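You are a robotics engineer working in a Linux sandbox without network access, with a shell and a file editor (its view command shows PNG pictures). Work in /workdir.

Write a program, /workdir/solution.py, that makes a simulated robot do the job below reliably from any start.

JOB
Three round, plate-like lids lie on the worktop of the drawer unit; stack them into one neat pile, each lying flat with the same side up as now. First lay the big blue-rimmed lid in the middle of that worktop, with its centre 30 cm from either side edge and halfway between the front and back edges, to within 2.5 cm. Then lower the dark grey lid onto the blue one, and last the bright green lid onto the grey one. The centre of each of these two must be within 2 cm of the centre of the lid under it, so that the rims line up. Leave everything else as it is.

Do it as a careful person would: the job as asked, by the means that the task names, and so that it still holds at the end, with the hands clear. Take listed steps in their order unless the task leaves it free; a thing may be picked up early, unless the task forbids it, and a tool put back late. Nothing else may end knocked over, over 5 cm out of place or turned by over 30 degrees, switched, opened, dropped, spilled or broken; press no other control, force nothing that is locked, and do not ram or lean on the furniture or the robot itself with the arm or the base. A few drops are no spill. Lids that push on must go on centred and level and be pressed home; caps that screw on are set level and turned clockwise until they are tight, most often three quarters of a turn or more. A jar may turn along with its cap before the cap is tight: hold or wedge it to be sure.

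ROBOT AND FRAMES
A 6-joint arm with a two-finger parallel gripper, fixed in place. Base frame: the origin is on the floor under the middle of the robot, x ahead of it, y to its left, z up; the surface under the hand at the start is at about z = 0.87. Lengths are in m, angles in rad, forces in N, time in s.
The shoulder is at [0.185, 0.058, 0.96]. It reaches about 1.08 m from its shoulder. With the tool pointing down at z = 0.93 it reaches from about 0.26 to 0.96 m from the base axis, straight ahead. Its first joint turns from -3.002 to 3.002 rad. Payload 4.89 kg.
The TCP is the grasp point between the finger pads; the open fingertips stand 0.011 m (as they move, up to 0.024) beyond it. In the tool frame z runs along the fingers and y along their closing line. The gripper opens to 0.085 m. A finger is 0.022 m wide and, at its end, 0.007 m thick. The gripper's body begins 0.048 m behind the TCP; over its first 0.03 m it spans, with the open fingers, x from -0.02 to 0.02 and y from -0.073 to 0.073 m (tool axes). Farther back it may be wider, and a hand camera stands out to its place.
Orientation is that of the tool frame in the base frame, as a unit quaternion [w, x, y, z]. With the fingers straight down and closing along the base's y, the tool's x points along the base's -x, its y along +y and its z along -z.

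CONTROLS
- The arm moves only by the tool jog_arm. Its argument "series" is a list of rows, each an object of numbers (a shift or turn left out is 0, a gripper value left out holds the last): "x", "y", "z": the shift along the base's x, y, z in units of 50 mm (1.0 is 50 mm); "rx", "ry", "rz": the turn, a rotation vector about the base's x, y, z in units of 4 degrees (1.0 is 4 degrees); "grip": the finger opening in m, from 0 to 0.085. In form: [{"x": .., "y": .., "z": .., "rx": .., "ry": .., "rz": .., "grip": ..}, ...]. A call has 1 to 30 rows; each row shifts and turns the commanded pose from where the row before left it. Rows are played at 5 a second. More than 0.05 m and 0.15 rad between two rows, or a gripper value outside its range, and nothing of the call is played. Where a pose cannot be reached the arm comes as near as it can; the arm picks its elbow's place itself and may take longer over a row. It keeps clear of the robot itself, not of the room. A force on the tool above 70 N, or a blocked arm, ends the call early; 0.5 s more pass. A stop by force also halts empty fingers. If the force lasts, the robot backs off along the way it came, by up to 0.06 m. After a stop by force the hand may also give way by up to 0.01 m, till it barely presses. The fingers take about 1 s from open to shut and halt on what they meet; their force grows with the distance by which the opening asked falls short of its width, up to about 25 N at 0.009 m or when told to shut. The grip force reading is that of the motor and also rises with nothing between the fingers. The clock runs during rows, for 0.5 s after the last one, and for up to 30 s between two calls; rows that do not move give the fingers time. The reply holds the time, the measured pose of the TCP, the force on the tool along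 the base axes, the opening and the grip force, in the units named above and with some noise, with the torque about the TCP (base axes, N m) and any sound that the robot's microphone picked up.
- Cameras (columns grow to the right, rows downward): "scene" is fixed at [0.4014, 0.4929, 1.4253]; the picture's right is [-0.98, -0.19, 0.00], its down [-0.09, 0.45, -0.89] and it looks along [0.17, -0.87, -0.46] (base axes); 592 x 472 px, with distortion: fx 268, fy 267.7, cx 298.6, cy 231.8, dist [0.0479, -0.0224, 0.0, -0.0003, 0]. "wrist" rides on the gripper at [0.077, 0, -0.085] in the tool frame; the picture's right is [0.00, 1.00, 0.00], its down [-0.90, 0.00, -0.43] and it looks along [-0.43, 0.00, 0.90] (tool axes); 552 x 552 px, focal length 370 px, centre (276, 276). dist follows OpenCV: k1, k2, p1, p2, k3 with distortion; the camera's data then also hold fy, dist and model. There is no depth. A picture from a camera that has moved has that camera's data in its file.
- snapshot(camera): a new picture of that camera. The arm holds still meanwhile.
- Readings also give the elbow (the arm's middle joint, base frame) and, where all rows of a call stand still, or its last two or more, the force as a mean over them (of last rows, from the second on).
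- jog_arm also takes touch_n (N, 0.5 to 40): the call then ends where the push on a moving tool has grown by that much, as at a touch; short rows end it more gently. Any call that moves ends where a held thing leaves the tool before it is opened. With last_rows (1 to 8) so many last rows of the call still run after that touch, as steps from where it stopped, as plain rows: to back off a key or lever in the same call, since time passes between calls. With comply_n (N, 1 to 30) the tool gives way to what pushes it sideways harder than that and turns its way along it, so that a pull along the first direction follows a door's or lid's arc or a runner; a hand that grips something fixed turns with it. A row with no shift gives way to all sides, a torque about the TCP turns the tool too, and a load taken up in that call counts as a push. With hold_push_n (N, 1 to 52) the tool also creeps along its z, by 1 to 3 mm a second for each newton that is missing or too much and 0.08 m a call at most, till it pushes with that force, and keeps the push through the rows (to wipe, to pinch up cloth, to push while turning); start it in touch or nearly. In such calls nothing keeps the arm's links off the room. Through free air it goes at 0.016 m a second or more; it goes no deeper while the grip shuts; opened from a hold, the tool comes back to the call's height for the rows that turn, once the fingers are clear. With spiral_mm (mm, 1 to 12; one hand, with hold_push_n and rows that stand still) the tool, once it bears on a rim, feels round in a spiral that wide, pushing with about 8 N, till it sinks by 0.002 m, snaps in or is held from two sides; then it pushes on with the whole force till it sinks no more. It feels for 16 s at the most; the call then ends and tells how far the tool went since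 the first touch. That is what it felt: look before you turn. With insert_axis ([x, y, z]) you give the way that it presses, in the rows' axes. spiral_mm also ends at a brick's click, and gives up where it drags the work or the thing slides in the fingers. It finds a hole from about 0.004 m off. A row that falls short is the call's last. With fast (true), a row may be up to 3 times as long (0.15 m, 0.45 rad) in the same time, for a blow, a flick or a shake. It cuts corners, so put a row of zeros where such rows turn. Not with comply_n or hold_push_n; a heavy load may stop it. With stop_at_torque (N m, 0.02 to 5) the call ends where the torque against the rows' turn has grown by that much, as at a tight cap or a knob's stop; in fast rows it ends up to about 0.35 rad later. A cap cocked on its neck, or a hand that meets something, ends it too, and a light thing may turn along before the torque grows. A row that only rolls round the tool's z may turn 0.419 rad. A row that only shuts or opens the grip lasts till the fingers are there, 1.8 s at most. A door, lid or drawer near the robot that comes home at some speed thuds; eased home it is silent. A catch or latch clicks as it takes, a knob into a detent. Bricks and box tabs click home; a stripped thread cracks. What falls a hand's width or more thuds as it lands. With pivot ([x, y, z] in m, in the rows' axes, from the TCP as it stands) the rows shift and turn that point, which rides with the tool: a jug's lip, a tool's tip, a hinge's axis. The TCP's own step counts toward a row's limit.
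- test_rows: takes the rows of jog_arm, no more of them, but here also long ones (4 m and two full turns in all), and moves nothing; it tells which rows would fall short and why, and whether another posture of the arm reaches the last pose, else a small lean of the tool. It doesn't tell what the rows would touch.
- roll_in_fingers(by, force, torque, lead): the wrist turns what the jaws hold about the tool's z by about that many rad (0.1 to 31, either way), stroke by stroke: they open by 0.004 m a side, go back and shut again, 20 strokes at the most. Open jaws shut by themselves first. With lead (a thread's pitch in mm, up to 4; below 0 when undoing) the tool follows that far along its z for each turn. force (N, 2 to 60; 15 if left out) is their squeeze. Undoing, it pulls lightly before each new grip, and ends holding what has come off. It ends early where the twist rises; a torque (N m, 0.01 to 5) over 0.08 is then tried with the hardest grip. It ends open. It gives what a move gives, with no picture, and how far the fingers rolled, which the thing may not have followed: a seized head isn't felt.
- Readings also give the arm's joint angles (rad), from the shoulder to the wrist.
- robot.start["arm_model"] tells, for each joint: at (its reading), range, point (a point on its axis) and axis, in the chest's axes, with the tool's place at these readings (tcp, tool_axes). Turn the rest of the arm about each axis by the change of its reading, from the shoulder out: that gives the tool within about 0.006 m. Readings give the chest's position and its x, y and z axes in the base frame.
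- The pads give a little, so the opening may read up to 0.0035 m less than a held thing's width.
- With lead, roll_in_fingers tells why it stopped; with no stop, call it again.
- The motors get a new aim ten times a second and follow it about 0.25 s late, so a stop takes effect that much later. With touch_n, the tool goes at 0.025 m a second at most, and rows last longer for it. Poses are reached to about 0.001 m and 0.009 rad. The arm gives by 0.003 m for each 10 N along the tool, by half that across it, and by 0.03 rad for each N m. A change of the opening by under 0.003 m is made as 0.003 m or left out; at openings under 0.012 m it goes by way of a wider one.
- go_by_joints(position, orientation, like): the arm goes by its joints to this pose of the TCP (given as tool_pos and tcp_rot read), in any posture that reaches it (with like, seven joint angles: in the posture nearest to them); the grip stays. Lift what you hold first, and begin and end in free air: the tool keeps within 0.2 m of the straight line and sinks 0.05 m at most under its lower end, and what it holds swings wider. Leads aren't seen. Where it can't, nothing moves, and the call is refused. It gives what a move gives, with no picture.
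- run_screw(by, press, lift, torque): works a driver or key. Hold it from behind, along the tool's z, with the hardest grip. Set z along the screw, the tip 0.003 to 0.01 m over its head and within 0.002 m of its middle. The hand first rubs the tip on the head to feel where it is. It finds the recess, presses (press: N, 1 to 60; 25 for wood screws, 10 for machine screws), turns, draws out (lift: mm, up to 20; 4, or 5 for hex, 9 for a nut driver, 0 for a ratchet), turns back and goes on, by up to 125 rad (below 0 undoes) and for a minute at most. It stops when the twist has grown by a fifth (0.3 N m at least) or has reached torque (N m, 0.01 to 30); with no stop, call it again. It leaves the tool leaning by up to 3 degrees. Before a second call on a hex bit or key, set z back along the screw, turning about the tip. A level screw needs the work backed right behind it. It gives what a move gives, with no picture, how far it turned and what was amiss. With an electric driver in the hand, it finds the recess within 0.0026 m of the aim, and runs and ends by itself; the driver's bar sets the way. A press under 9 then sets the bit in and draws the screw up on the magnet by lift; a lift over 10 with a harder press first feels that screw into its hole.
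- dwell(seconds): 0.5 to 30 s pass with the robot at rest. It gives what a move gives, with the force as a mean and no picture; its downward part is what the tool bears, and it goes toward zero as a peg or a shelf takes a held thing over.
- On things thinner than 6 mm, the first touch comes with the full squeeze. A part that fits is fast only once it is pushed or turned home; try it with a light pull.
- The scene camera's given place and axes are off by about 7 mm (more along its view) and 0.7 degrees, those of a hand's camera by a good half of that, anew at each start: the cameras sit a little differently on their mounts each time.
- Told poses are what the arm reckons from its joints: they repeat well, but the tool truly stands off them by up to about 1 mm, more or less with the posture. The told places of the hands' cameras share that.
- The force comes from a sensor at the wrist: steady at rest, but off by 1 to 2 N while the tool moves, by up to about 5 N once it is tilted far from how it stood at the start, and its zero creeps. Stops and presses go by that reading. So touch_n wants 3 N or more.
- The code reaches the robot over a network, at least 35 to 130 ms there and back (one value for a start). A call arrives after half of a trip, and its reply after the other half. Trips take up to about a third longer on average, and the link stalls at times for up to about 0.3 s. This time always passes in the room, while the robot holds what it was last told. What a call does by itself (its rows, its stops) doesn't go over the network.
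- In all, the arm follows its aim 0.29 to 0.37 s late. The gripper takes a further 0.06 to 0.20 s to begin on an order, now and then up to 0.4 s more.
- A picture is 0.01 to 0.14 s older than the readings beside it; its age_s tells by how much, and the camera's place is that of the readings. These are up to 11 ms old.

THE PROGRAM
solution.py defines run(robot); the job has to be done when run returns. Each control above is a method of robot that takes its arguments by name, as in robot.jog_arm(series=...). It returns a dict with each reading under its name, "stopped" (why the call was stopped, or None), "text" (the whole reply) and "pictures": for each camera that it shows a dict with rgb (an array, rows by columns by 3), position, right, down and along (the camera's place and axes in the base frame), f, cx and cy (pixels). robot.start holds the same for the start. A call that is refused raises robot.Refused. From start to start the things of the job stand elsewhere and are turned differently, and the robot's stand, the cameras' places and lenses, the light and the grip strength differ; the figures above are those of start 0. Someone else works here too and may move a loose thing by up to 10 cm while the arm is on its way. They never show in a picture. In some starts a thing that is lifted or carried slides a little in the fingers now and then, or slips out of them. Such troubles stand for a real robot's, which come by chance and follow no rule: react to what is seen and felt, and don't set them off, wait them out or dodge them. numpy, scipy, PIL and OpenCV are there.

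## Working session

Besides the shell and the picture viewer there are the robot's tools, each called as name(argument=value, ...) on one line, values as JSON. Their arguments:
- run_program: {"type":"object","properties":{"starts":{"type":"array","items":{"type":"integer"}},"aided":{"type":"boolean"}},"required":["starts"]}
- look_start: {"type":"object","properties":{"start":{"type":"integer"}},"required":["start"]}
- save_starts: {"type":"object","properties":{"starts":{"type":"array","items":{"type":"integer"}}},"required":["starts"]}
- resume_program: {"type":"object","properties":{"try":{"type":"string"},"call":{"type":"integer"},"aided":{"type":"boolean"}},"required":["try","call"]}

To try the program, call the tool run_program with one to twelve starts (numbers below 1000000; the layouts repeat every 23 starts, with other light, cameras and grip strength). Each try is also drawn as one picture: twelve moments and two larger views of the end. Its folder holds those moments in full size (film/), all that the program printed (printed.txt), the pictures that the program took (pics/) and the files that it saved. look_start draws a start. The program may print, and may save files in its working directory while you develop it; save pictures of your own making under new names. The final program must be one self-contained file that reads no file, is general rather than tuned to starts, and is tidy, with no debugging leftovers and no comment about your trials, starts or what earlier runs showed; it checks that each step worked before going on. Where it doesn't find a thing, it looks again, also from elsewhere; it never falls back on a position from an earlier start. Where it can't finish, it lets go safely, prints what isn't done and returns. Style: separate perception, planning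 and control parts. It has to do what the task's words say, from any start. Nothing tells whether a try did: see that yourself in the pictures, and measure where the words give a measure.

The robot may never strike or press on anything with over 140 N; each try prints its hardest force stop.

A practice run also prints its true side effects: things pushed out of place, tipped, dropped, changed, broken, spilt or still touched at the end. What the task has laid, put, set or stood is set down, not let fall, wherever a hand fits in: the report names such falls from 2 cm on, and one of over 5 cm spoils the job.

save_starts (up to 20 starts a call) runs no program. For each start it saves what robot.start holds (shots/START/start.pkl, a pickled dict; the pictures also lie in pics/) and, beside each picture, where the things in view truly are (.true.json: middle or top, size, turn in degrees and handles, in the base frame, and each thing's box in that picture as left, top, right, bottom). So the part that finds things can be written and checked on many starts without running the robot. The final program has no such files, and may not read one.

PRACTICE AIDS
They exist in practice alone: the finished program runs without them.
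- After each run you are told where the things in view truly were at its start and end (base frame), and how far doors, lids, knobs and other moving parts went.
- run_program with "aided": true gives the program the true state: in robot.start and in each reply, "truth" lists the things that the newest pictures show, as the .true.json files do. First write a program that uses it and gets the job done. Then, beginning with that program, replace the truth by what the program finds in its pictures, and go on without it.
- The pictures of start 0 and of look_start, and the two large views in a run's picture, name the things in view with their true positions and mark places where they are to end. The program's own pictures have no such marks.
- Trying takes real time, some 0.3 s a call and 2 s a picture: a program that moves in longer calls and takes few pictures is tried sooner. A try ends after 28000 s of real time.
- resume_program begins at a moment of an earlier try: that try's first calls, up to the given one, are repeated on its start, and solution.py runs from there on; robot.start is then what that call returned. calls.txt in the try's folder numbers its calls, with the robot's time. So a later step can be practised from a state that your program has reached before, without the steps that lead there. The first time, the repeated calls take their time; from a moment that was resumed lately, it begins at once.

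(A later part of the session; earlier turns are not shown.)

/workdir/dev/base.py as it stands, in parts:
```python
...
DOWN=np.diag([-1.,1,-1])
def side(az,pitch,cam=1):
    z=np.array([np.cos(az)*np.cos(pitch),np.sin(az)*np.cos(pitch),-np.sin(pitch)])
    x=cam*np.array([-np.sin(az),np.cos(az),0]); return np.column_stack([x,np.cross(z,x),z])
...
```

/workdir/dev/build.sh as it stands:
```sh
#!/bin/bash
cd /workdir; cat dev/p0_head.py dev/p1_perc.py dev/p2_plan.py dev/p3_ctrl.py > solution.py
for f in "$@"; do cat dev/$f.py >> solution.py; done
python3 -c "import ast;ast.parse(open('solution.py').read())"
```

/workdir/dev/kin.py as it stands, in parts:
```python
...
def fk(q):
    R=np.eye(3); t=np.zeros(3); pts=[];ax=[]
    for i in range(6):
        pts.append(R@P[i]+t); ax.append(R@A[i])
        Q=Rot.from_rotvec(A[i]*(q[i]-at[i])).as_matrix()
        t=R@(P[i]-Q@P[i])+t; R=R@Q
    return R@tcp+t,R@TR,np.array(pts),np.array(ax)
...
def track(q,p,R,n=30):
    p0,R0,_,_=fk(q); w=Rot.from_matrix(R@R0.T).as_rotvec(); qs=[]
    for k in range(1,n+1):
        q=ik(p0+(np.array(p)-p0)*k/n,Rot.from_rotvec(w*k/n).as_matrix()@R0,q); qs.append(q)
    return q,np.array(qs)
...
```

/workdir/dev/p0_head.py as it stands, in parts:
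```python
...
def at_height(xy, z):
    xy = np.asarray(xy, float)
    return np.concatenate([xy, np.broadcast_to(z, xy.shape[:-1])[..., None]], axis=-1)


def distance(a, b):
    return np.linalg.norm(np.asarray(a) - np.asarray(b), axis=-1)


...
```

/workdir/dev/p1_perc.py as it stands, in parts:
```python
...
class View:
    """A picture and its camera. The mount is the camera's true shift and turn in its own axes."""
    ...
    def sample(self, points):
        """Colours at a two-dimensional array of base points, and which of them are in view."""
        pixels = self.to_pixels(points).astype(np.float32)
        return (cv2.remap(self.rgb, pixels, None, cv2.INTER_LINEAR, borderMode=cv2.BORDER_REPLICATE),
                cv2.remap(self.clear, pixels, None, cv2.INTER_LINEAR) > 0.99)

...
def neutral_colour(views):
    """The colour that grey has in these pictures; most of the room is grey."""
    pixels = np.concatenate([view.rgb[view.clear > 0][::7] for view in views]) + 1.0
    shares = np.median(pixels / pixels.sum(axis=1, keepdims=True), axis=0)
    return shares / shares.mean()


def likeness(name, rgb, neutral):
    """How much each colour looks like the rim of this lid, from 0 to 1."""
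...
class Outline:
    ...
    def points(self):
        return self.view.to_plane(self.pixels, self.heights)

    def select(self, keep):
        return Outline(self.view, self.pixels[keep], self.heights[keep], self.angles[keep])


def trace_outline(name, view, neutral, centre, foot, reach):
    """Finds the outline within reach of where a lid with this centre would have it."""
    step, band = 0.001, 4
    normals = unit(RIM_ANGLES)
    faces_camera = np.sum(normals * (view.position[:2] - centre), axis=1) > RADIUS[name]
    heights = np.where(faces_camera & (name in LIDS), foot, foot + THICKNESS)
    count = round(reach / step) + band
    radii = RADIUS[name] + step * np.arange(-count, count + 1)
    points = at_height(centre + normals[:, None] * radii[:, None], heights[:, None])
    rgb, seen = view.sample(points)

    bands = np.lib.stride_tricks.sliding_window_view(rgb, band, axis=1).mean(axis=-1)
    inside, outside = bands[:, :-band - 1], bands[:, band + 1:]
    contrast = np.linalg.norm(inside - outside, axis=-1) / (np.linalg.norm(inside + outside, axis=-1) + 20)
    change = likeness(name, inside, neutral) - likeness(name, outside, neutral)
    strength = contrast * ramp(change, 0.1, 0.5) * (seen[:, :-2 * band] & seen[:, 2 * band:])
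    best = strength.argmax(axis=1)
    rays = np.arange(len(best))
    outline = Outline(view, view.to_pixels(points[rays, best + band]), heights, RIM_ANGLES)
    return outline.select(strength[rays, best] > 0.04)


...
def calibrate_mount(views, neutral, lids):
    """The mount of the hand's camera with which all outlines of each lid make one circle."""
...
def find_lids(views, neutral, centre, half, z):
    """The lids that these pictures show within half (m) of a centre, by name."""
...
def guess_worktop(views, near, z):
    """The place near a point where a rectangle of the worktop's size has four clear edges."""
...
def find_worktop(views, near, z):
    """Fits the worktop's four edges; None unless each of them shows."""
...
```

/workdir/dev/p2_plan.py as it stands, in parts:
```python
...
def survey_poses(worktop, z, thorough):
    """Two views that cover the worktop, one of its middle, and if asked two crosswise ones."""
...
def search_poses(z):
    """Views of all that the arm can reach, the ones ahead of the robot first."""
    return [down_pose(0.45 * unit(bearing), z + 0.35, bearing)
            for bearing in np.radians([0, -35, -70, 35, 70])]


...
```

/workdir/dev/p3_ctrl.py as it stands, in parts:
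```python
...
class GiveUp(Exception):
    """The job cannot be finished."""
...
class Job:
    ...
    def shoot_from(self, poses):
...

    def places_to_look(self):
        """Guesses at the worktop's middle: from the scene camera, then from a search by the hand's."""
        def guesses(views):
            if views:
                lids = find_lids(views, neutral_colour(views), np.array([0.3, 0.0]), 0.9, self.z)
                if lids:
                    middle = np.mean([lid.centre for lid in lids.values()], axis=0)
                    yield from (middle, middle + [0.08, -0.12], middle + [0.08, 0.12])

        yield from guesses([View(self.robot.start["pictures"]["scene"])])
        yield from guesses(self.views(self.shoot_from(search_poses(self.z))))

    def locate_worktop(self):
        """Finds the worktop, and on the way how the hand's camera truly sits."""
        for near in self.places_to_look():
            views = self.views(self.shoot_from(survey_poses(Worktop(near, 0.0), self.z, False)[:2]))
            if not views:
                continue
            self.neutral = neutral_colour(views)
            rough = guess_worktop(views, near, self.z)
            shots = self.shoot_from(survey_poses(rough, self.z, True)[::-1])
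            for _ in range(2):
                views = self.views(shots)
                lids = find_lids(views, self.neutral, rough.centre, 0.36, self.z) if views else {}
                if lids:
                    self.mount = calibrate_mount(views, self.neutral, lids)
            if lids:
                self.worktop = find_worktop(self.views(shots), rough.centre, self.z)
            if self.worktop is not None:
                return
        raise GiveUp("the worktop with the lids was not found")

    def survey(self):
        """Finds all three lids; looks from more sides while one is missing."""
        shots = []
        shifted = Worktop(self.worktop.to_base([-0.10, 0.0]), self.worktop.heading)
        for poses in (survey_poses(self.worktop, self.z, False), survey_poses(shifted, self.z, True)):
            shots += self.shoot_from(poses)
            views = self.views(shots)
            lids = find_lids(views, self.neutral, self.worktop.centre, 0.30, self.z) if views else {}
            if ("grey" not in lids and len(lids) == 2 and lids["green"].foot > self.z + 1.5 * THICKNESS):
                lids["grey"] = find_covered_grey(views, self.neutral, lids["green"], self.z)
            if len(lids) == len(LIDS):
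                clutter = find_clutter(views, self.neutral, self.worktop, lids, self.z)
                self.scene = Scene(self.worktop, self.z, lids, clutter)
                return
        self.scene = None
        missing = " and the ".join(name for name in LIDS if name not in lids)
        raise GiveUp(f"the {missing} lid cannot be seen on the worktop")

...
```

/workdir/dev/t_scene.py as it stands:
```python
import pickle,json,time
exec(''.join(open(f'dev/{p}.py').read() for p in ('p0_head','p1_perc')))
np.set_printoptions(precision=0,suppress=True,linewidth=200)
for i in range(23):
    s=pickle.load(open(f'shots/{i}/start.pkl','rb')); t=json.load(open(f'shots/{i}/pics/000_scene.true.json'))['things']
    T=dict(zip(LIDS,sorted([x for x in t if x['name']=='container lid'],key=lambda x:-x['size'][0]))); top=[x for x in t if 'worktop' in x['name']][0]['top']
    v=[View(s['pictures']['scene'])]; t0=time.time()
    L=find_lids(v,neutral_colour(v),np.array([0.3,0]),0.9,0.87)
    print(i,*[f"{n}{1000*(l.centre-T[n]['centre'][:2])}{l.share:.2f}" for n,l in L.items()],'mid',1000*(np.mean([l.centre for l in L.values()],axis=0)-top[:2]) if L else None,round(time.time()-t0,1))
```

```bash
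cd /workdir; python3 - <<'E'
s=open('dev/p1_perc.py').read()
s=s.replace('''    step, band = 0.001, 4
    normals''','''    band = 4
    step = max(0.001, 0.6 * distance(view.position, at_height(centre, foot)) / view.focal[0])
    normals''')
s=s.replace('''    return outline.select(strength[rays, best] > 0.04)
''','''    keep = strength[rays, best] > 0.04
    if name == "grey":      # the blurred fringe of the green lid has the grey one's colour
        deeper, _ = view.sample(points[rays, best + band][:, None] - at_height(normals, 0.0)[:, None] * 7 * step)
        keep &= likeness("green", deeper[:, 0], neutral) < 0.3
    return outline.select(keep)
''')
open('dev/p1_perc.py','w').write(s)
s=open('dev/p3_ctrl.py').read()
i=s.index("    def places_to_look"); j=s.index("    def survey(self)")
s=s[:i]+'''    def places_to_look(self):
        """Guesses at the worktop: from the scene camera, then from a search with the hand's."""
        def guesses(views):
            lids = find_lids(views, neutral_colour(views), np.array([0.3, 0.0]), 0.9, self.z) if views else {}
            for lid in sorted(lids.values(), key=lambda lid: -lid.share):
                yield guess_worktop(views, lid.centre, self.z)

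        yield from guesses([View(self.robot.start["pictures"]["scene"])])
        yield from guesses(self.views(self.shoot_from(search_poses(self.z))))

    def locate_worktop(self):
        for guess in self.places_to_look():
            for _ in range(2):
                shots = self.shoot_from(survey_poses(guess, self.z, thorough=True)[::-1])
                if not shots:
                    break
                self.neutral = neutral_colour(self.views(shots))
                aimed_at, guess = guess, guess_worktop(self.views(shots), guess.centre, self.z)
                if distance(aimed_at.centre, guess.centre) < 0.06 and self.calibrate(shots, guess):
                    self.worktop = find_worktop(self.views(shots), guess.centre, self.z)
                if self.worktop is not None:
                    return
        raise GiveUp("the worktop with the lids was not found")

    def calibrate(self, shots, worktop):
        """Works out from the lids' outlines how the hand's camera truly sits."""
        for _ in range(2):
            views = self.views(shots)
            lids = find_lids(views, self.neutral, worktop.centre, 0.33, self.z)
            if not lids:
                return False
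            self.mount = calibrate_mount(views, self.neutral, lids)
        return True

'''+s[j:]
open('dev/p3_ctrl.py','w').write(s)
s=open('dev/t_scene.py').read()
s=s.replace("1000*(np.mean([l.centre for l in L.values()],axis=0)-top[:2])","1000*(guess_worktop(v,max(L.values(),key=lambda l:l.share).centre,0.87).centre-top[:2])")
open('dev/t_scene.py','w').write(s)
E
python3 dev/t_scene.py; dev/build.sh dbg verbose
```

```text
0 blue[  9. -17.]0.60 grey[ 13. -41.]0.33 green[ 12. -12.]0.97 mid [ 11. -14.] 2.8
1 blue[ 17. -17.]0.42 green[19. -9.]0.81 mid [13. -3.] 2.5
2 blue[ 7. -3.]0.61 grey[ 2. -3.]0.75 green[ 5. -3.]0.97 mid [ 4. -1.] 2.3
3 blue[-4. 32.]0.76 grey[-8. 15.]0.87 green[-11.  25.]0.99 mid [-5. 23.] 2.2
4 blue[ 1. 28.]0.80 grey[ 6. 22.]0.39 green[ 3. 29.]1.00 mid [10. 27.] 2.3
5 blue[ 5. -3.]0.44 grey[-11.   4.]0.49 green[-9. -4.]0.68 mid [-18.   6.] 2.3
6 blue[ 11. -14.]0.68 grey[  8. -30.]0.37 green[ 16. -14.]0.98 mid [ 16. -20.] 2.4
7 blue[-11.   8.]0.57 grey[-14.  11.]0.57 green[-13.   6.]0.88 mid [-13.  12.] 2.4
8 blue[ 19. -13.]0.46 green[21. -4.]0.98 mid [20. -2.] 2.6
9 blue[-6. -4.]0.68 grey[ -9. -13.]0.33 green[-0. -8.]0.92 mid [-1.  2.] 2.5
10 blue[ 14. -28.]0.53 green[ 22. -31.]0.82 mid [ 18. -29.] 2.5
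11 blue[-6.  1.]0.79 grey[-9. -0.]0.69 green[-9.  1.]0.92 mid [-6.  3.] 2.7
12 blue[-13.  -0.]0.62 grey[-14.  -1.]0.62 green[-14.   1.]0.94 mid [-12.  -1.] 2.6
13 blue[-1.  4.]0.74 grey[0. 7.]0.57 green[ 0. 10.]0.94 mid [-12.  12.] 2.7
14 blue[-13.  -2.]0.78 grey[-10.  -4.]0.69 green[-14.   2.]0.93 mid [-14.  -1.] 2.5
15 blue[-11.  29.]0.38 green[-13.  19.]0.75 mid [-17.   8.] 2.5
16 blue[-1.  3.]0.71 grey[-5. -5.]0.56 green[ 2. -2.]1.00 mid [ 0. -4.] 2.6
17 blue[21.  9.]0.85 grey[12. -3.]0.87 green[36. 11.]0.98 mid [18.  1.] 2.6
18 blue[-4. -1.]0.73 grey[-4.  1.]0.76 green[-3.  3.]0.98 mid [-8.  5.] 2.5
19 blue[5. 2.]0.79 grey[ 1. -8.]0.94 green[10.  2.]0.89 mid [1. 0.] 2.6
20 blue[-5. -2.]0.51 grey[-2. -6.]0.84 green[-10.  -4.]0.86 mid [-8.  2.] 2.4
21 blue[-1. -3.]0.81 grey[-1. -6.]0.68 green[ 1. -2.]1.00 mid [ 1. -5.] 2.4
22 blue[-6.  0.]0.66 green[-6.  2.]0.84 mid [-8.  0.] 2.4
```

run_program(starts=[5], aided=true)

```text
start 5: the program ran to its end; ended at 857 s after 664 calls; force stops 0; side effects: none; picture: runs/010_start5/film.png
truly, at the start (base frame, m): container lid middle [0.491, -0.27, 0.876], turned 90.0 degrees; supply unit worktop top [0.598, -0.43, 0.87], turned -90.0 degrees; container lid middle [0.461, -0.61, 0.876], turned 90.0 degrees; container lid middle [0.781, -0.22, 0.876], turned 90.0 degrees; top supply unit drawer middle [0.532, -0.43, 0.744], slid to 0.0 (shut 0.0, open 0.445)
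truly, at the end (base frame, m): container lid middle [0.377, -0.379, 0.876], turned 90.0 degrees; supply unit worktop top [0.598, -0.43, 0.87], turned -90.0 degrees; container lid middle [0.469, -0.668, 0.876], turned 90.0 degrees; container lid middle [0.781, -0.22, 0.876], turned 90.0 degrees; top supply unit drawer middle [0.532, -0.43, 0.744], slid to 0.0 (shut 0.0, open 0.445); empty roll core middle [0.871, -0.69, 0.898], turned 90.0 degrees
truly, parts that move: top supply unit drawer slides from 0 (shut) to 445 (open) mm: 0 at the start, 0 to 0 on the way, 0 at the end; second supply unit drawer slides from 0 (shut) to 445 (open) mm: 0 at the start, 0 to 0 on the way, 0 at the end
.469, -0.668, 0.876]t0 [0.781, -0.22, 0.876]t0
  confirm [ 0.377 -0.379] 0.81
   . 825.3 [ 0.376 -0.38   1.021] 0.0504 [0.9, -0.2, 0.2]  [0.377, -0.379, 0.876]t0 [0.469, -0.668, 0.876]t0 [0.781, -0.22, 0.876]t0
   . 829.0 [ 0.237 -0.431  1.008] 0.0504 [6.9, 2.4, -1.6]  [0.377, -0.379, 0.876]t0 [0.469, -0.668, 0.876]t0 [0.781, -0.22, 0.876]t0
setback: the hand fell short of its pose
   . 830.5 [ 0.237 -0.431  1.008] 0.0852 [6.9, 2.5, -1.3]  [0.377, -0.379, 0.876]t0 [0.469, -0.668, 0.876]t0 [0.781, -0.22, 0.876]t0
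   . 834.3 [ 0.358 -0.3    1.221] 0.0852 [0.2, -0.6, -0.6]  [0.377, -0.379, 0.876]t0 [0.469, -0.668, 0.876]t0 [0.781, -0.22, 0.876]t0
   . 836.5 [ 0.359 -0.56   1.22 ] 0.0852 [0.6, 0.4, 0.0]  [0.377, -0.379, 0.876]t0 [0.469, -0.668, 0.876]t0 [0.781, -0.22, 0.876]t0
   . 838.9 [ 0.579 -0.43   1.07 ] 0.0852 [-0.1, -0.2, -0.2]  [0.377, -0.379, 0.876]t0 [0.469, -0.668, 0.876]t0 [0.781, -0.22, 0.876]t0
  survey t 838.9 z 0.8704 blue[ 0.376 -0.379]L0s0.98 grey[ 0.468 -0.671]L0s0.92 green[ 0.784 -0.219]L0s0.65 clutter 0  [0.377, -0.379, 0.876]t0 [0.469, -0.668, 0.876]t0 [0.781, -0.22, 0.876]t0
lay: blue lid
   . 841.4 [ 0.376 -0.379  1.021] 0.0852 [1.3, 0.1, 0.3]  [0.377, -0.379, 0.876]t0 [0.469, -0.668, 0.876]t0 [0.781, -0.22, 0.876]t0
  confirm [ 0.377 -0.379] 0.79
   . 843.0 [ 0.377 -0.379  1.021] 0.0504 [0.6, -0.1, 0.9]  [0.377, -0.379, 0.876]t0 [0.469, -0.668, 0.876]t0 [0.781, -0.22, 0.876]t0
   . 846.7 [ 0.236 -0.431  1.008] 0.0504 [7.6, 2.3, -1.1]  [0.377, -0.379, 0.876]t0 [0.469, -0.668, 0.876]t0 [0.781, -0.22, 0.876]t0
setback: the hand fell short of its pose
   . 848.2 [ 0.236 -0.431  1.008] 0.0852 [7.6, 2.6, -1.4]  [0.377, -0.379, 0.876]t0 [0.469, -0.668, 0.876]t0 [0.781, -0.22, 0.876]t0
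   . 852.0 [ 0.358 -0.301  1.22 ] 0.0852 [0.4, -0.4, 0.1]  [0.377, -0.379, 0.876]t0 [0.469, -0.668, 0.876]t0 [0.781, -0.22, 0.876]t0
   . 854.2 [ 0.359 -0.56   1.22 ] 0.0852 [0.4, 0.0, 0.0]  [0.377, -0.379, 0.876]t0 [0.469, -0.668, 0.876]t0 [0.781, -0.22, 0.876]t0
   . 856.6 [ 0.58  -0.429  1.071] 0.0852 [-0.1, -0.3, 0.6]  [0.377, -0.379, 0.876]t0 [0.469, -0.668, 0.876]t0 [0.781, -0.22, 0.876]t0
  survey t 856.6 z 0.8704 blue[ 0.376 -0.379]L0s0.99 grey[ 0.468 -0.671]L0s0.90 green[ 0.784 -0.219]L0s0.68 clutter 0  [0.377, -0.379, 0.876]t0 [0.469, -0.668, 0.876]t0 [0.781, -0.22, 0.876]t0
not done: too many setbacks
the blue lid is NOT in place, 228 mm from its aim
the grey lid is NOT in place, 306 mm from its aim
the green lid is NOT in place, 551 mm from its aim
```

```bash
cd /workdir; grep -v '^   \.' runs/010_start5/printed.txt | head -16 | cut -c1-200; sed -n 48,64p runs/010_start5/calls.txt | cut -c1-170
cat > /tmp/k3.py <<'E'
import sys; sys.path.insert(0,'/workdir/dev')
from kin import *
D=np.radians
q=track(at,[0.377,-0.379,1.02],DOWN)[0]
q,qs=track(q,[0.22,-0.436,1.0065],side(D(20),0),18)
print(np.round(qs[-8:],2)); print(np.round(fk(q)[2],2))
E
python3 /tmp/k3.py
```

```text
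  worktop [ 0.599 -0.43 ] -0.0007 mount [ 0.004  0.004 -0.006 -0.003 -0.004  0.013] t 20.9
  survey t 49.9 z 0.8700 blue[ 0.493 -0.27 ]L0s1.00 grey[ 0.461 -0.612]L0s0.94 green[ 0.786 -0.219]L0s0.63 clutter 0  [0.491, -0.27, 0.876]t0 [0.461, -0.61, 0.876]t0 [0.781, -0.22, 0.876]t0
slide: grey lid
  confirm [ 0.461 -0.61 ] 0.86
  survey t 74.2 z 0.8701 blue[ 0.491 -0.27 ]L0s0.98 grey[ 0.468 -0.671]L0s0.92 green[ 0.784 -0.22 ]L0s0.65 clutter 0  [0.491, -0.27, 0.876]t0 [0.469, -0.668, 0.876]t0 [0.781, -0.22, 0.876]t0
slide: blue lid
  confirm [ 0.491 -0.27 ] 0.79
  survey t 97.1 z 0.8704 blue[ 0.376 -0.379]L0s0.97 grey[ 0.468 -0.671]L0s0.89 green[ 0.784 -0.219]L0s0.65 clutter 0  [0.377, -0.379, 0.876]t0 [0.469, -0.668, 0.876]t0 [0.781, -0.22, 0.876]t0
lay: blue lid
  confirm [ 0.377 -0.379] 0.77
setback: the hand fell short of its pose
  survey t 114.8 z 0.8704 blue[ 0.377 -0.38 ]L0s0.97 grey[ 0.469 -0.671]L0s0.91 green[ 0.784 -0.22 ]L0s0.65 clutter 0  [0.377, -0.379, 0.876]t0 [0.469, -0.668, 0.876]t0 [0.781, -0.22, 0.876]t0
lay: blue lid
  confirm [ 0.377 -0.379] 0.78
setback: the hand fell short of its pose
  survey t 132.4 z 0.8704 blue[ 0.376 -0.379]L0s0.97 grey[ 0.469 -0.671]L0s0.91 green[ 0.784 -0.219]L0s0.67 clutter 0  [0.377, -0.379, 0.876]t0 [0.469, -0.668, 0.876]t0 [0.781, -0.22, 0.876]t0
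48 82.2 s jog_arm
49 82.3 s snapshot
50 83.6 s jog_arm
51 87.7 s jog_arm
52 89.0 s jog_arm
53 90.5 s jog_arm
54 90.6 s test_rows
55 92.5 s jog_arm
56 92.5 s snapshot
57 92.6 s test_rows
58 94.7 s jog_arm
59 94.7 s snapshot
60 94.8 s test_rows
61 97.1 s jog_arm
62 97.2 s snapshot
63 99.5 s jog_arm
64 99.5 s snapshot
[[-1.71  0.23  1.76  1.16  0.94 -1.37]
 [-1.75  0.26  1.75  1.08  0.9  -1.39]
 [-1.79  0.29  1.75  1.01  0.87 -1.42]
 [-1.83  0.33  1.74  0.93  0.84 -1.45]
 [-1.86  0.36  1.74  0.86  0.81 -1.48]
 [-1.9   0.4   1.74  0.78  0.78 -1.51]
 [-1.93  0.43  1.74  0.71  0.76 -1.54]
 [-1.96  0.47  1.74  0.64  0.74 -1.57]]
[[ 0.06  0.    0.96]
 [ 0.19 -0.05  0.96]
 [-0.01 -0.18  1.34]
 [-0.12 -0.47  1.11]
 [-0.01 -0.52  1.11]
 [ 0.09 -0.48  1.01]]
```

```bash
cd /workdir; ls; ls dev; wc -l dev/p*.py
```

```text
dev
pics
runs
shots
solution.py
start0
base.py
build.sh
dbg.py
e1.py
e2.py
e3.py
e4.py
e5.py
kin.py
mont.py
p0_head.py
p1_perc.py
p2_plan.py
p3_ctrl.py
t_perc.py
t_scene.py
verbose.py
   71 dev/p0_head.py
  310 dev/p1_perc.py
  227 dev/p2_plan.py
  314 dev/p3_ctrl.py
  922 total
```

```bash
cd /workdir; cat dev/p0_head.py dev/p1_perc.py
```

```text
"""Stack the blue, the grey and the green lid in the middle of the drawer unit's worktop.

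The lids are too wide for the gripper, so each is slid over the front edge, pinched by its
faces, carried low and set down far edge first. The program looks again after every action
and takes its next action from what it sees.
"""
from dataclasses import dataclass

import cv2
import numpy as np
from scipy.optimize import least_squares
from scipy.signal import fftconvolve
from scipy.sparse import coo_matrix
from scipy.sparse.csgraph import dijkstra
from scipy.spatial import KDTree
from scipy.spatial.transform import Rotation

# The things of the job (m).
LIDS = ("blue", "grey", "green")            # from the bottom of the pile to its top
RADIUS = {"blue": 0.120, "grey": 0.095, "green": 0.093,
          "label": 0.090}                   # the round print on the blue lid
THICKNESS = 0.013
WORKTOP_HALF = np.array([0.292, 0.300])     # half its depth, half its width
WORKTOP_HEIGHT = 0.87                       # nominal; the first touch refines it

UP = np.array([0.0, 0.0, 1.0])


def tip_length(gap):
    """How far the fingertips stand beyond the TCP at this opening."""
    return np.interp(gap, [0.0, 0.02, 0.05, 0.085], [0.023, 0.023, 0.020, 0.011])


def unit(angle):
    """The level unit vector (x, y) of a heading, or one for each of several."""
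    return np.stack([np.cos(angle), np.sin(angle)], axis=-1)


def at_height(xy, z):
    xy = np.asarray(xy, float)
    return np.concatenate([xy, np.broadcast_to(z, xy.shape[:-1])[..., None]], axis=-1)


def distance(a, b):
    return np.linalg.norm(np.asarray(a) - np.asarray(b), axis=-1)


def grid(centre, half, cell):
    """Points (x, y) of a grid around a centre; x grows along the first index."""
    counts = np.round(np.broadcast_to(half, 2) / cell).astype(int)
    steps = [np.arange(-n, n + 1) * cell for n in counts]
    return np.stack(np.meshgrid(*steps, indexing="ij"), axis=-1) + centre


@dataclass
class Worktop:
    """Its own coordinates run from the centre to the back and to the left."""
    centre: np.ndarray
    heading: float

    @property
    def axes(self):
        return unit(self.heading + np.array([0.0, np.pi / 2]))

    def to_base(self, local):
        return self.centre + np.asarray(local) @ self.axes

    def to_local(self, xy):
        return (np.asarray(xy) - self.centre) @ self.axes.T


# ======================================================================================
# Perception
# ======================================================================================

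RIM_ANGLES = np.linspace(0, 2 * np.pi, 120, endpoint=False)
EDGE_NORMALS = np.array([[1.0, 0.0], [-1.0, 0.0], [0.0, 1.0], [0.0, -1.0]])
CLEAR_SHARE = 0.33          # of a rim: enough to have found a lid
PARTIAL_SHARE = 0.15        # of a rim: enough where the lid is known to be near


def ramp(value, zero, one):
    return np.clip((value - zero) / (one - zero), 0.0, 1.0)


class View:
    """A picture and its camera. The mount is the camera's true shift and turn in its own axes."""

    def __init__(self, picture, mount=np.zeros(6), hand=None):
        self.picture = picture
        self.rgb = cv2.GaussianBlur(np.asarray(picture["rgb"], np.float32), (0, 0), 0.8)
        self.focal = np.array([picture["f"], picture.get("fy", picture["f"])], float)
        self.middle = np.array([picture["cx"], picture["cy"]], float)
        self.set_mount(mount)
        self.clear = np.ones(self.rgb.shape[:2], np.float32)
        if hand is not None:
            self.clear[self.hand_mask(*hand)] = 0.0

    def set_mount(self, mount):
        told = np.column_stack([self.picture[axis] for axis in ("right", "down", "along")])
        self.position = np.asarray(self.picture["position"], float) + told @ mount[:3]
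        self.axes = told @ Rotation.from_rotvec(mount[3:]).as_matrix()

    def rays(self, pixels):
        """Base directions through pixels of the hand's camera, which has no distortion."""
        return at_height((pixels - self.middle) / self.focal, 1.0) @ self.axes.T

    def to_plane(self, pixels, z):
        rays = self.rays(pixels)
        return self.position[:2] + rays[..., :2] * ((z - self.position[2]) / rays[..., 2])[..., None]

    def to_pixels(self, points):
        local = (points - self.position) @ self.axes
        depth = np.maximum(local[..., 2], 1e-3)
        x, y = local[..., 0] / depth, local[..., 1] / depth
        k1, k2, p1, p2, k3 = self.picture.get("dist", np.zeros(5))
        r2 = x * x + y * y
        gain = 1 + r2 * (k1 + r2 * (k2 + r2 * k3))
        bent = np.stack([x * gain + 2 * p1 * x * y + p2 * (r2 + 2 * x * x),
                         y * gain + 2 * p2 * x * y + p1 * (r2 + 2 * y * y)], axis=-1)
        return np.where((r2 < 2.5)[..., None], bent * self.focal + self.middle, -10.0)

    def sample(self, points):
        """Colours at a two-dimensional array of base points, and which of them are in view."""
        pixels = self.to_pixels(points).astype(np.float32)
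        return (cv2.remap(self.rgb, pixels, None, cv2.INTER_LINEAR, borderMode=cv2.BORDER_REPLICATE),
                cv2.remap(self.clear, pixels, None, cv2.INTER_LINEAR) > 0.99)

    def hand_mask(self, tcp, tool, gap):
        """The pixels whose rays meet one of a few boxes around the gripper."""
        rows, columns = self.rgb.shape[:2]
        pixels = np.stack(np.meshgrid(np.arange(1.5, columns, 4), np.arange(1.5, rows, 4)), axis=-1)
        rays = self.rays(pixels) @ tool + 1e-9
        origin = (self.position - tcp) @ tool
        inner, tip = gap / 2 - 0.003, tip_length(gap) + 0.004
        boxes = [((-0.020, -0.078, -0.15), (0.020, 0.078, -0.048))]
        for side in (-1, 1):
            boxes.append(((-0.014, side * inner, -0.05), (0.014, side * (inner + 0.022), tip)))
            boxes.append(((-0.022, side * inner, -0.06), (0.022, side * 0.078, tip - 0.040)))
        mask = np.zeros(pixels.shape[:2], np.uint8)
        for box in boxes:
            hits = (np.array(box)[:, None, None, :] - origin) / rays
            mask |= hits.min(axis=0).max(axis=-1) < hits.max(axis=0).min(axis=-1)
        return cv2.resize(mask, (columns, rows), interpolation=cv2.INTER_NEAREST) > 0


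def neutral_colour(views):
    """The colour that grey has in these pictures; most of the room is grey."""
    pixels = np.concatenate([view.rgb[view.clear > 0][::7] for view in views]) + 1.0
    shares = np.median(pixels / pixels.sum(axis=1, keepdims=True), axis=0)
    return shares / shares.mean()


def likeness(name, rgb, neutral):
    """How much each colour looks like the rim of this lid, from 0 to 1."""
    balanced = rgb / neutral
    total = balanced.sum(axis=-1) + 10.0
    red, green, blue = np.moveaxis(balanced, -1, 0) / total
    if name == "blue":
        return ramp(blue - red, 0.04, 0.10)
    if name == "label":
        return ramp(red - blue, 0.02, 0.08)
    if name == "green":
        return ramp(green - blue, 0.12, 0.25) * ramp(green - red, 0.04, 0.09)
    return (ramp(green - red, 0.012, 0.035) * ramp(green - blue, 0.0, 0.02)
            * ramp(green - blue, 0.16, 0.10))


def rim_scores(name, views, neutral, centre, half, top):
    """For a grid of centres: the share of this lid's rim that the pictures show there."""
    cell = 0.004
    points = grid(centre, half + RADIUS[name], cell)
    total, count = np.zeros(points.shape[:2]), np.zeros(points.shape[:2])
    for view in views:
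        rgb, seen = view.sample(at_height(points, top))
        total += likeness(name, cv2.GaussianBlur(rgb, (0, 0), 0.7), neutral) * seen
        count += seen
    alike = total / np.maximum(count, 1)
    beyond = distance(grid((0, 0), RADIUS[name] + 0.032, cell), (0, 0)) - RADIUS[name]
    inner, outer = (beyond > -0.020) & (beyond < -0.002), (beyond > 0.010) & (beyond < 0.028)
    return points, fftconvolve(alike, inner / inner.sum() - outer / outer.sum(), mode="same")


@dataclass
class Outline:
    """Pixels on a lid's outline in one view, with the height of the rim that each lies on."""
    view: View
    pixels: np.ndarray
    heights: np.ndarray
    angles: np.ndarray

    def points(self):
        return self.view.to_plane(self.pixels, self.heights)

    def select(self, keep):
        return Outline(self.view, self.pixels[keep], self.heights[keep], self.angles[keep])


def trace_outline(name, view, neutral, centre, foot, reach):
    """Finds the outline within reach of where a lid with this centre would have it."""
    band = 4
    step = max(0.001, 0.6 * distance(view.position, at_height(centre, foot)) / view.focal[0])
    normals = unit(RIM_ANGLES)
    faces_camera = np.sum(normals * (view.position[:2] - centre), axis=1) > RADIUS[name]
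    heights = np.where(faces_camera & (name in LIDS), foot, foot + THICKNESS)
    count = round(reach / step) + band
    radii = RADIUS[name] + step * np.arange(-count, count + 1)
    points = at_height(centre + normals[:, None] * radii[:, None], heights[:, None])
    rgb, seen = view.sample(points)

    bands = np.lib.stride_tricks.sliding_window_view(rgb, band, axis=1).mean(axis=-1)
    inside, outside = bands[:, :-band - 1], bands[:, band + 1:]
    contrast = np.linalg.norm(inside - outside, axis=-1) / (np.linalg.norm(inside + outside, axis=-1) + 20)
    change = likeness(name, inside, neutral) - likeness(name, outside, neutral)
    strength = contrast * ramp(change, 0.1, 0.5) * (seen[:, :-2 * band] & seen[:, 2 * band:])
    best = strength.argmax(axis=1)
    rays = np.arange(len(best))
    outline = Outline(view, view.to_pixels(points[rays, best + band]), heights, RIM_ANGLES)
    keep = strength[rays, best] > 0.04
    if name == "grey":      # the blurred fringe of the green lid has the grey one's colour
        deeper, _ = view.sample(points[rays, best + band][:, None] - at_height(normals, 0.0)[:, None] * 7 * step)
        keep &= likeness("green", deeper[:, 0], neutral) < 0.3
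    return outline.select(keep)


@dataclass
class Sighting:
    centre: np.ndarray
    foot: float             # the height of the lid's underside
    share: float            # of the rim that was seen
    outlines: list


def fit_lid(name, views, neutral, centre, foot):
    """Fits the lid's circle to its outline near a guessed centre."""
    for reach, slack in ((0.018, 0.003), (0.008, 0.0015)):
        outlines = [trace_outline(name, view, neutral, centre, foot, reach) for view in views]
        points = np.concatenate([outline.points() for outline in outlines])
        if len(points) < 12:
            return Sighting(centre, foot, 0.0, [])
        centre = least_squares(lambda c: distance(points, c) - RADIUS[name], centre,
                               loss="cauchy", f_scale=slack, x_scale=0.01).x
    outlines = [o.select(abs(distance(o.points(), centre) - RADIUS[name]) < 0.004) for o in outlines]
    angles = np.unique(np.concatenate([outline.angles for outline in outlines]))
    return Sighting(centre, foot, len(angles) / len(RIM_ANGLES), outlines)


def find_lid(name, views, neutral, centre, half, foot):
    """The best sighting of a lid within half (m) of a centre."""
    points, scores = rim_scores(name, views, neutral, centre, half, foot + THICKNESS)
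    sightings = []
    for _ in range(3):
        guess = points.reshape(-1, 2)[scores.argmax()]
        sightings.append(fit_lid(name, views, neutral, guess, foot))
        scores[distance(points, guess) < 0.03] = -1.0
    return max(sightings, key=lambda sighting: sighting.share)


def calibrate_mount(views, neutral, lids):
    """The mount of the hand's camera with which all outlines of each lid make one circle."""
    spread = np.array([0.005, 0.005, 0.008, 0.008, 0.008, 0.008])
    sightings = [(index, name, fit_lid(name, [view], neutral, lid.centre, lid.foot))
                 for index, (name, lid) in enumerate(lids.items()) for view in views]

    def errors(unknowns):
        mount, centres = unknowns[:6], unknowns[6:].reshape(-1, 2)
        for view in views:
            view.set_mount(mount)
        return np.concatenate(
            [2 * mount / spread]
            + [(distance(sighting.outlines[0].points(), centres[index]) - RADIUS[name]) / 0.001
               for index, name, sighting in sightings if sighting.share > 0.25])

    guess = np.concatenate([np.zeros(6)] + [lid.centre for lid in lids.values()])
    return least_squares(errors, guess, loss="soft_l1", x_scale=0.01).x[:6]


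def overlap(name, centre, other, other_centre):
    return distance(centre, other_centre) < RADIUS[name] + RADIUS[other] - 0.008


def find_lids(views, neutral, centre, half, z):
    """The lids that these pictures show within half (m) of a centre, by name."""
    lids = {}
    for index, name in enumerate(LIDS):
        def merit(sighting):
            """Favours the height that goes with the lids which lie under that place."""
            under = [lid.foot + THICKNESS for other, lid in lids.items()
                     if overlap(name, sighting.centre, other, lid.centre)]
            return sighting.share + 0.2 * np.isclose(sighting.foot, max(under, default=z))

        best = max((find_lid(name, views, neutral, centre, half, z + level * THICKNESS)
                    for level in range(index + 1)), key=merit)
        if best.share > CLEAR_SHARE:
            lids[name] = best
    return lids


def find_covered_grey(views, neutral, green, z):
    """The grey lid between the other two: by the part that shows, or else right under the green."""
    sighting = find_lid("grey", views, neutral, green.centre, 0.08, z + THICKNESS)
    if sighting.share > PARTIAL_SHARE:
        return sighting
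    return Sighting(green.centre, z + THICKNESS, 0.0, [])


def find_clutter(views, neutral, worktop, lids, z):
    """Points of the worktop where something coloured stands that is not a lid."""
    points = worktop.to_base(grid((0, 0), WORKTOP_HALF - 0.01, 0.004))
    coloured, seen_at_all = np.ones(points.shape[:2], bool), np.zeros(points.shape[:2], bool)
    for view in views:
        rgb, seen = view.sample(at_height(points, z))
        balanced = rgb / neutral
        coloured &= ~seen | (np.ptp(balanced, axis=-1) > 0.3 * balanced.max(axis=-1) + 4)
        seen_at_all |= seen
    for name, lid in lids.items():
        coloured &= distance(points, lid.centre) > RADIUS[name] + 0.035
    blobs = cv2.morphologyEx((coloured & seen_at_all).astype(np.uint8), cv2.MORPH_OPEN, np.ones((3, 3)))
    return points[blobs > 0]


def edge_strengths(views, worktop, local, normal, z):
    """How much darker it gets just beyond these points of the worktop's plane; 0 where unseen."""
    total, count = 0.0, 0
    for view in views:
        inner, inner_seen = view.sample(at_height(worktop.to_base(local - 0.003 * normal), z))
        outer, outer_seen = view.sample(at_height(worktop.to_base(local + 0.003 * normal), z))
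        seen = inner_seen & outer_seen
        fall = np.log((inner.mean(axis=-1) + 5) / (outer.mean(axis=-1) + 5))
        total, count = total + np.clip(fall, -0.3, 0.3) / 0.3 * seen, count + seen
    return total / np.maximum(count, 1)


def guess_worktop(views, near, z):
    """The place near a point where a rectangle of the worktop's size has four clear edges."""
    cell = 0.004
    local = grid((0, 0), 0.6, cell)
    steps = np.round(WORKTOP_HALF / cell).astype(int)
    best_score, best = -np.inf, None
    for heading in np.radians(np.arange(-21, 21.1, 1.5)):
        frame = Worktop(near, heading)
        score = 0.0
        for normal in EDGE_NORMALS:
            window = np.where(normal == 0, 2 * steps + 1, 3)
            along = cv2.blur(edge_strengths(views, frame, local, normal, z), tuple(window[::-1].tolist()))
            score = score + np.sqrt(np.maximum(np.roll(along, (-normal * steps).astype(int), (0, 1)), 0))
        score[abs(local).max(axis=-1) > 0.28] = 0.0
        if score.max() > best_score:
            best_score = score.max()
            best = Worktop(frame.to_base(local.reshape(-1, 2)[score.argmax()]), heading)
    return best


def find_worktop(views, near, z):
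    """Fits the worktop's four edges; None unless each of them shows."""
    rough = guess_worktop(views, near, z)
    offsets = np.arange(-0.014, 0.0141, 0.001)
    edges = []
    for normal in EDGE_NORMALS:
        along = normal[::-1] * WORKTOP_HALF * np.linspace(-0.96, 0.96, 240)[:, None]
        local = (normal * WORKTOP_HALF + along)[:, None] + offsets[:, None] * normal
        strength = edge_strengths(views, rough, local, normal, z).reshape(24, 10, -1).mean(axis=1)
        strength = cv2.GaussianBlur(strength, (9, 1), 2)
        stretches = np.flatnonzero(strength.max(axis=1) > 0.3)
        if len(stretches) < 5:
            return None
        middles = local.reshape(24, 10, -1, 2).mean(axis=1)
        edges.append(rough.to_base(middles[stretches, strength[stretches].argmax(axis=1)]))

    def errors(unknowns):
        fitted = Worktop(unknowns[:2], unknowns[2])
        return np.concatenate([fitted.to_local(points) @ normal - abs(normal) @ unknowns[3:]
                               for points, normal in zip(edges, EDGE_NORMALS)])

    fit = least_squares(errors, [*rough.centre, rough.heading, *WORKTOP_HALF],
                        loss="cauchy", f_scale=0.002, x_scale=0.01)
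    if np.median(abs(fit.fun)) > 0.003 or abs(fit.x[3:] - WORKTOP_HALF).max() > 0.008:
        return None
    return Worktop(fit.x[:2], fit.x[2])
```

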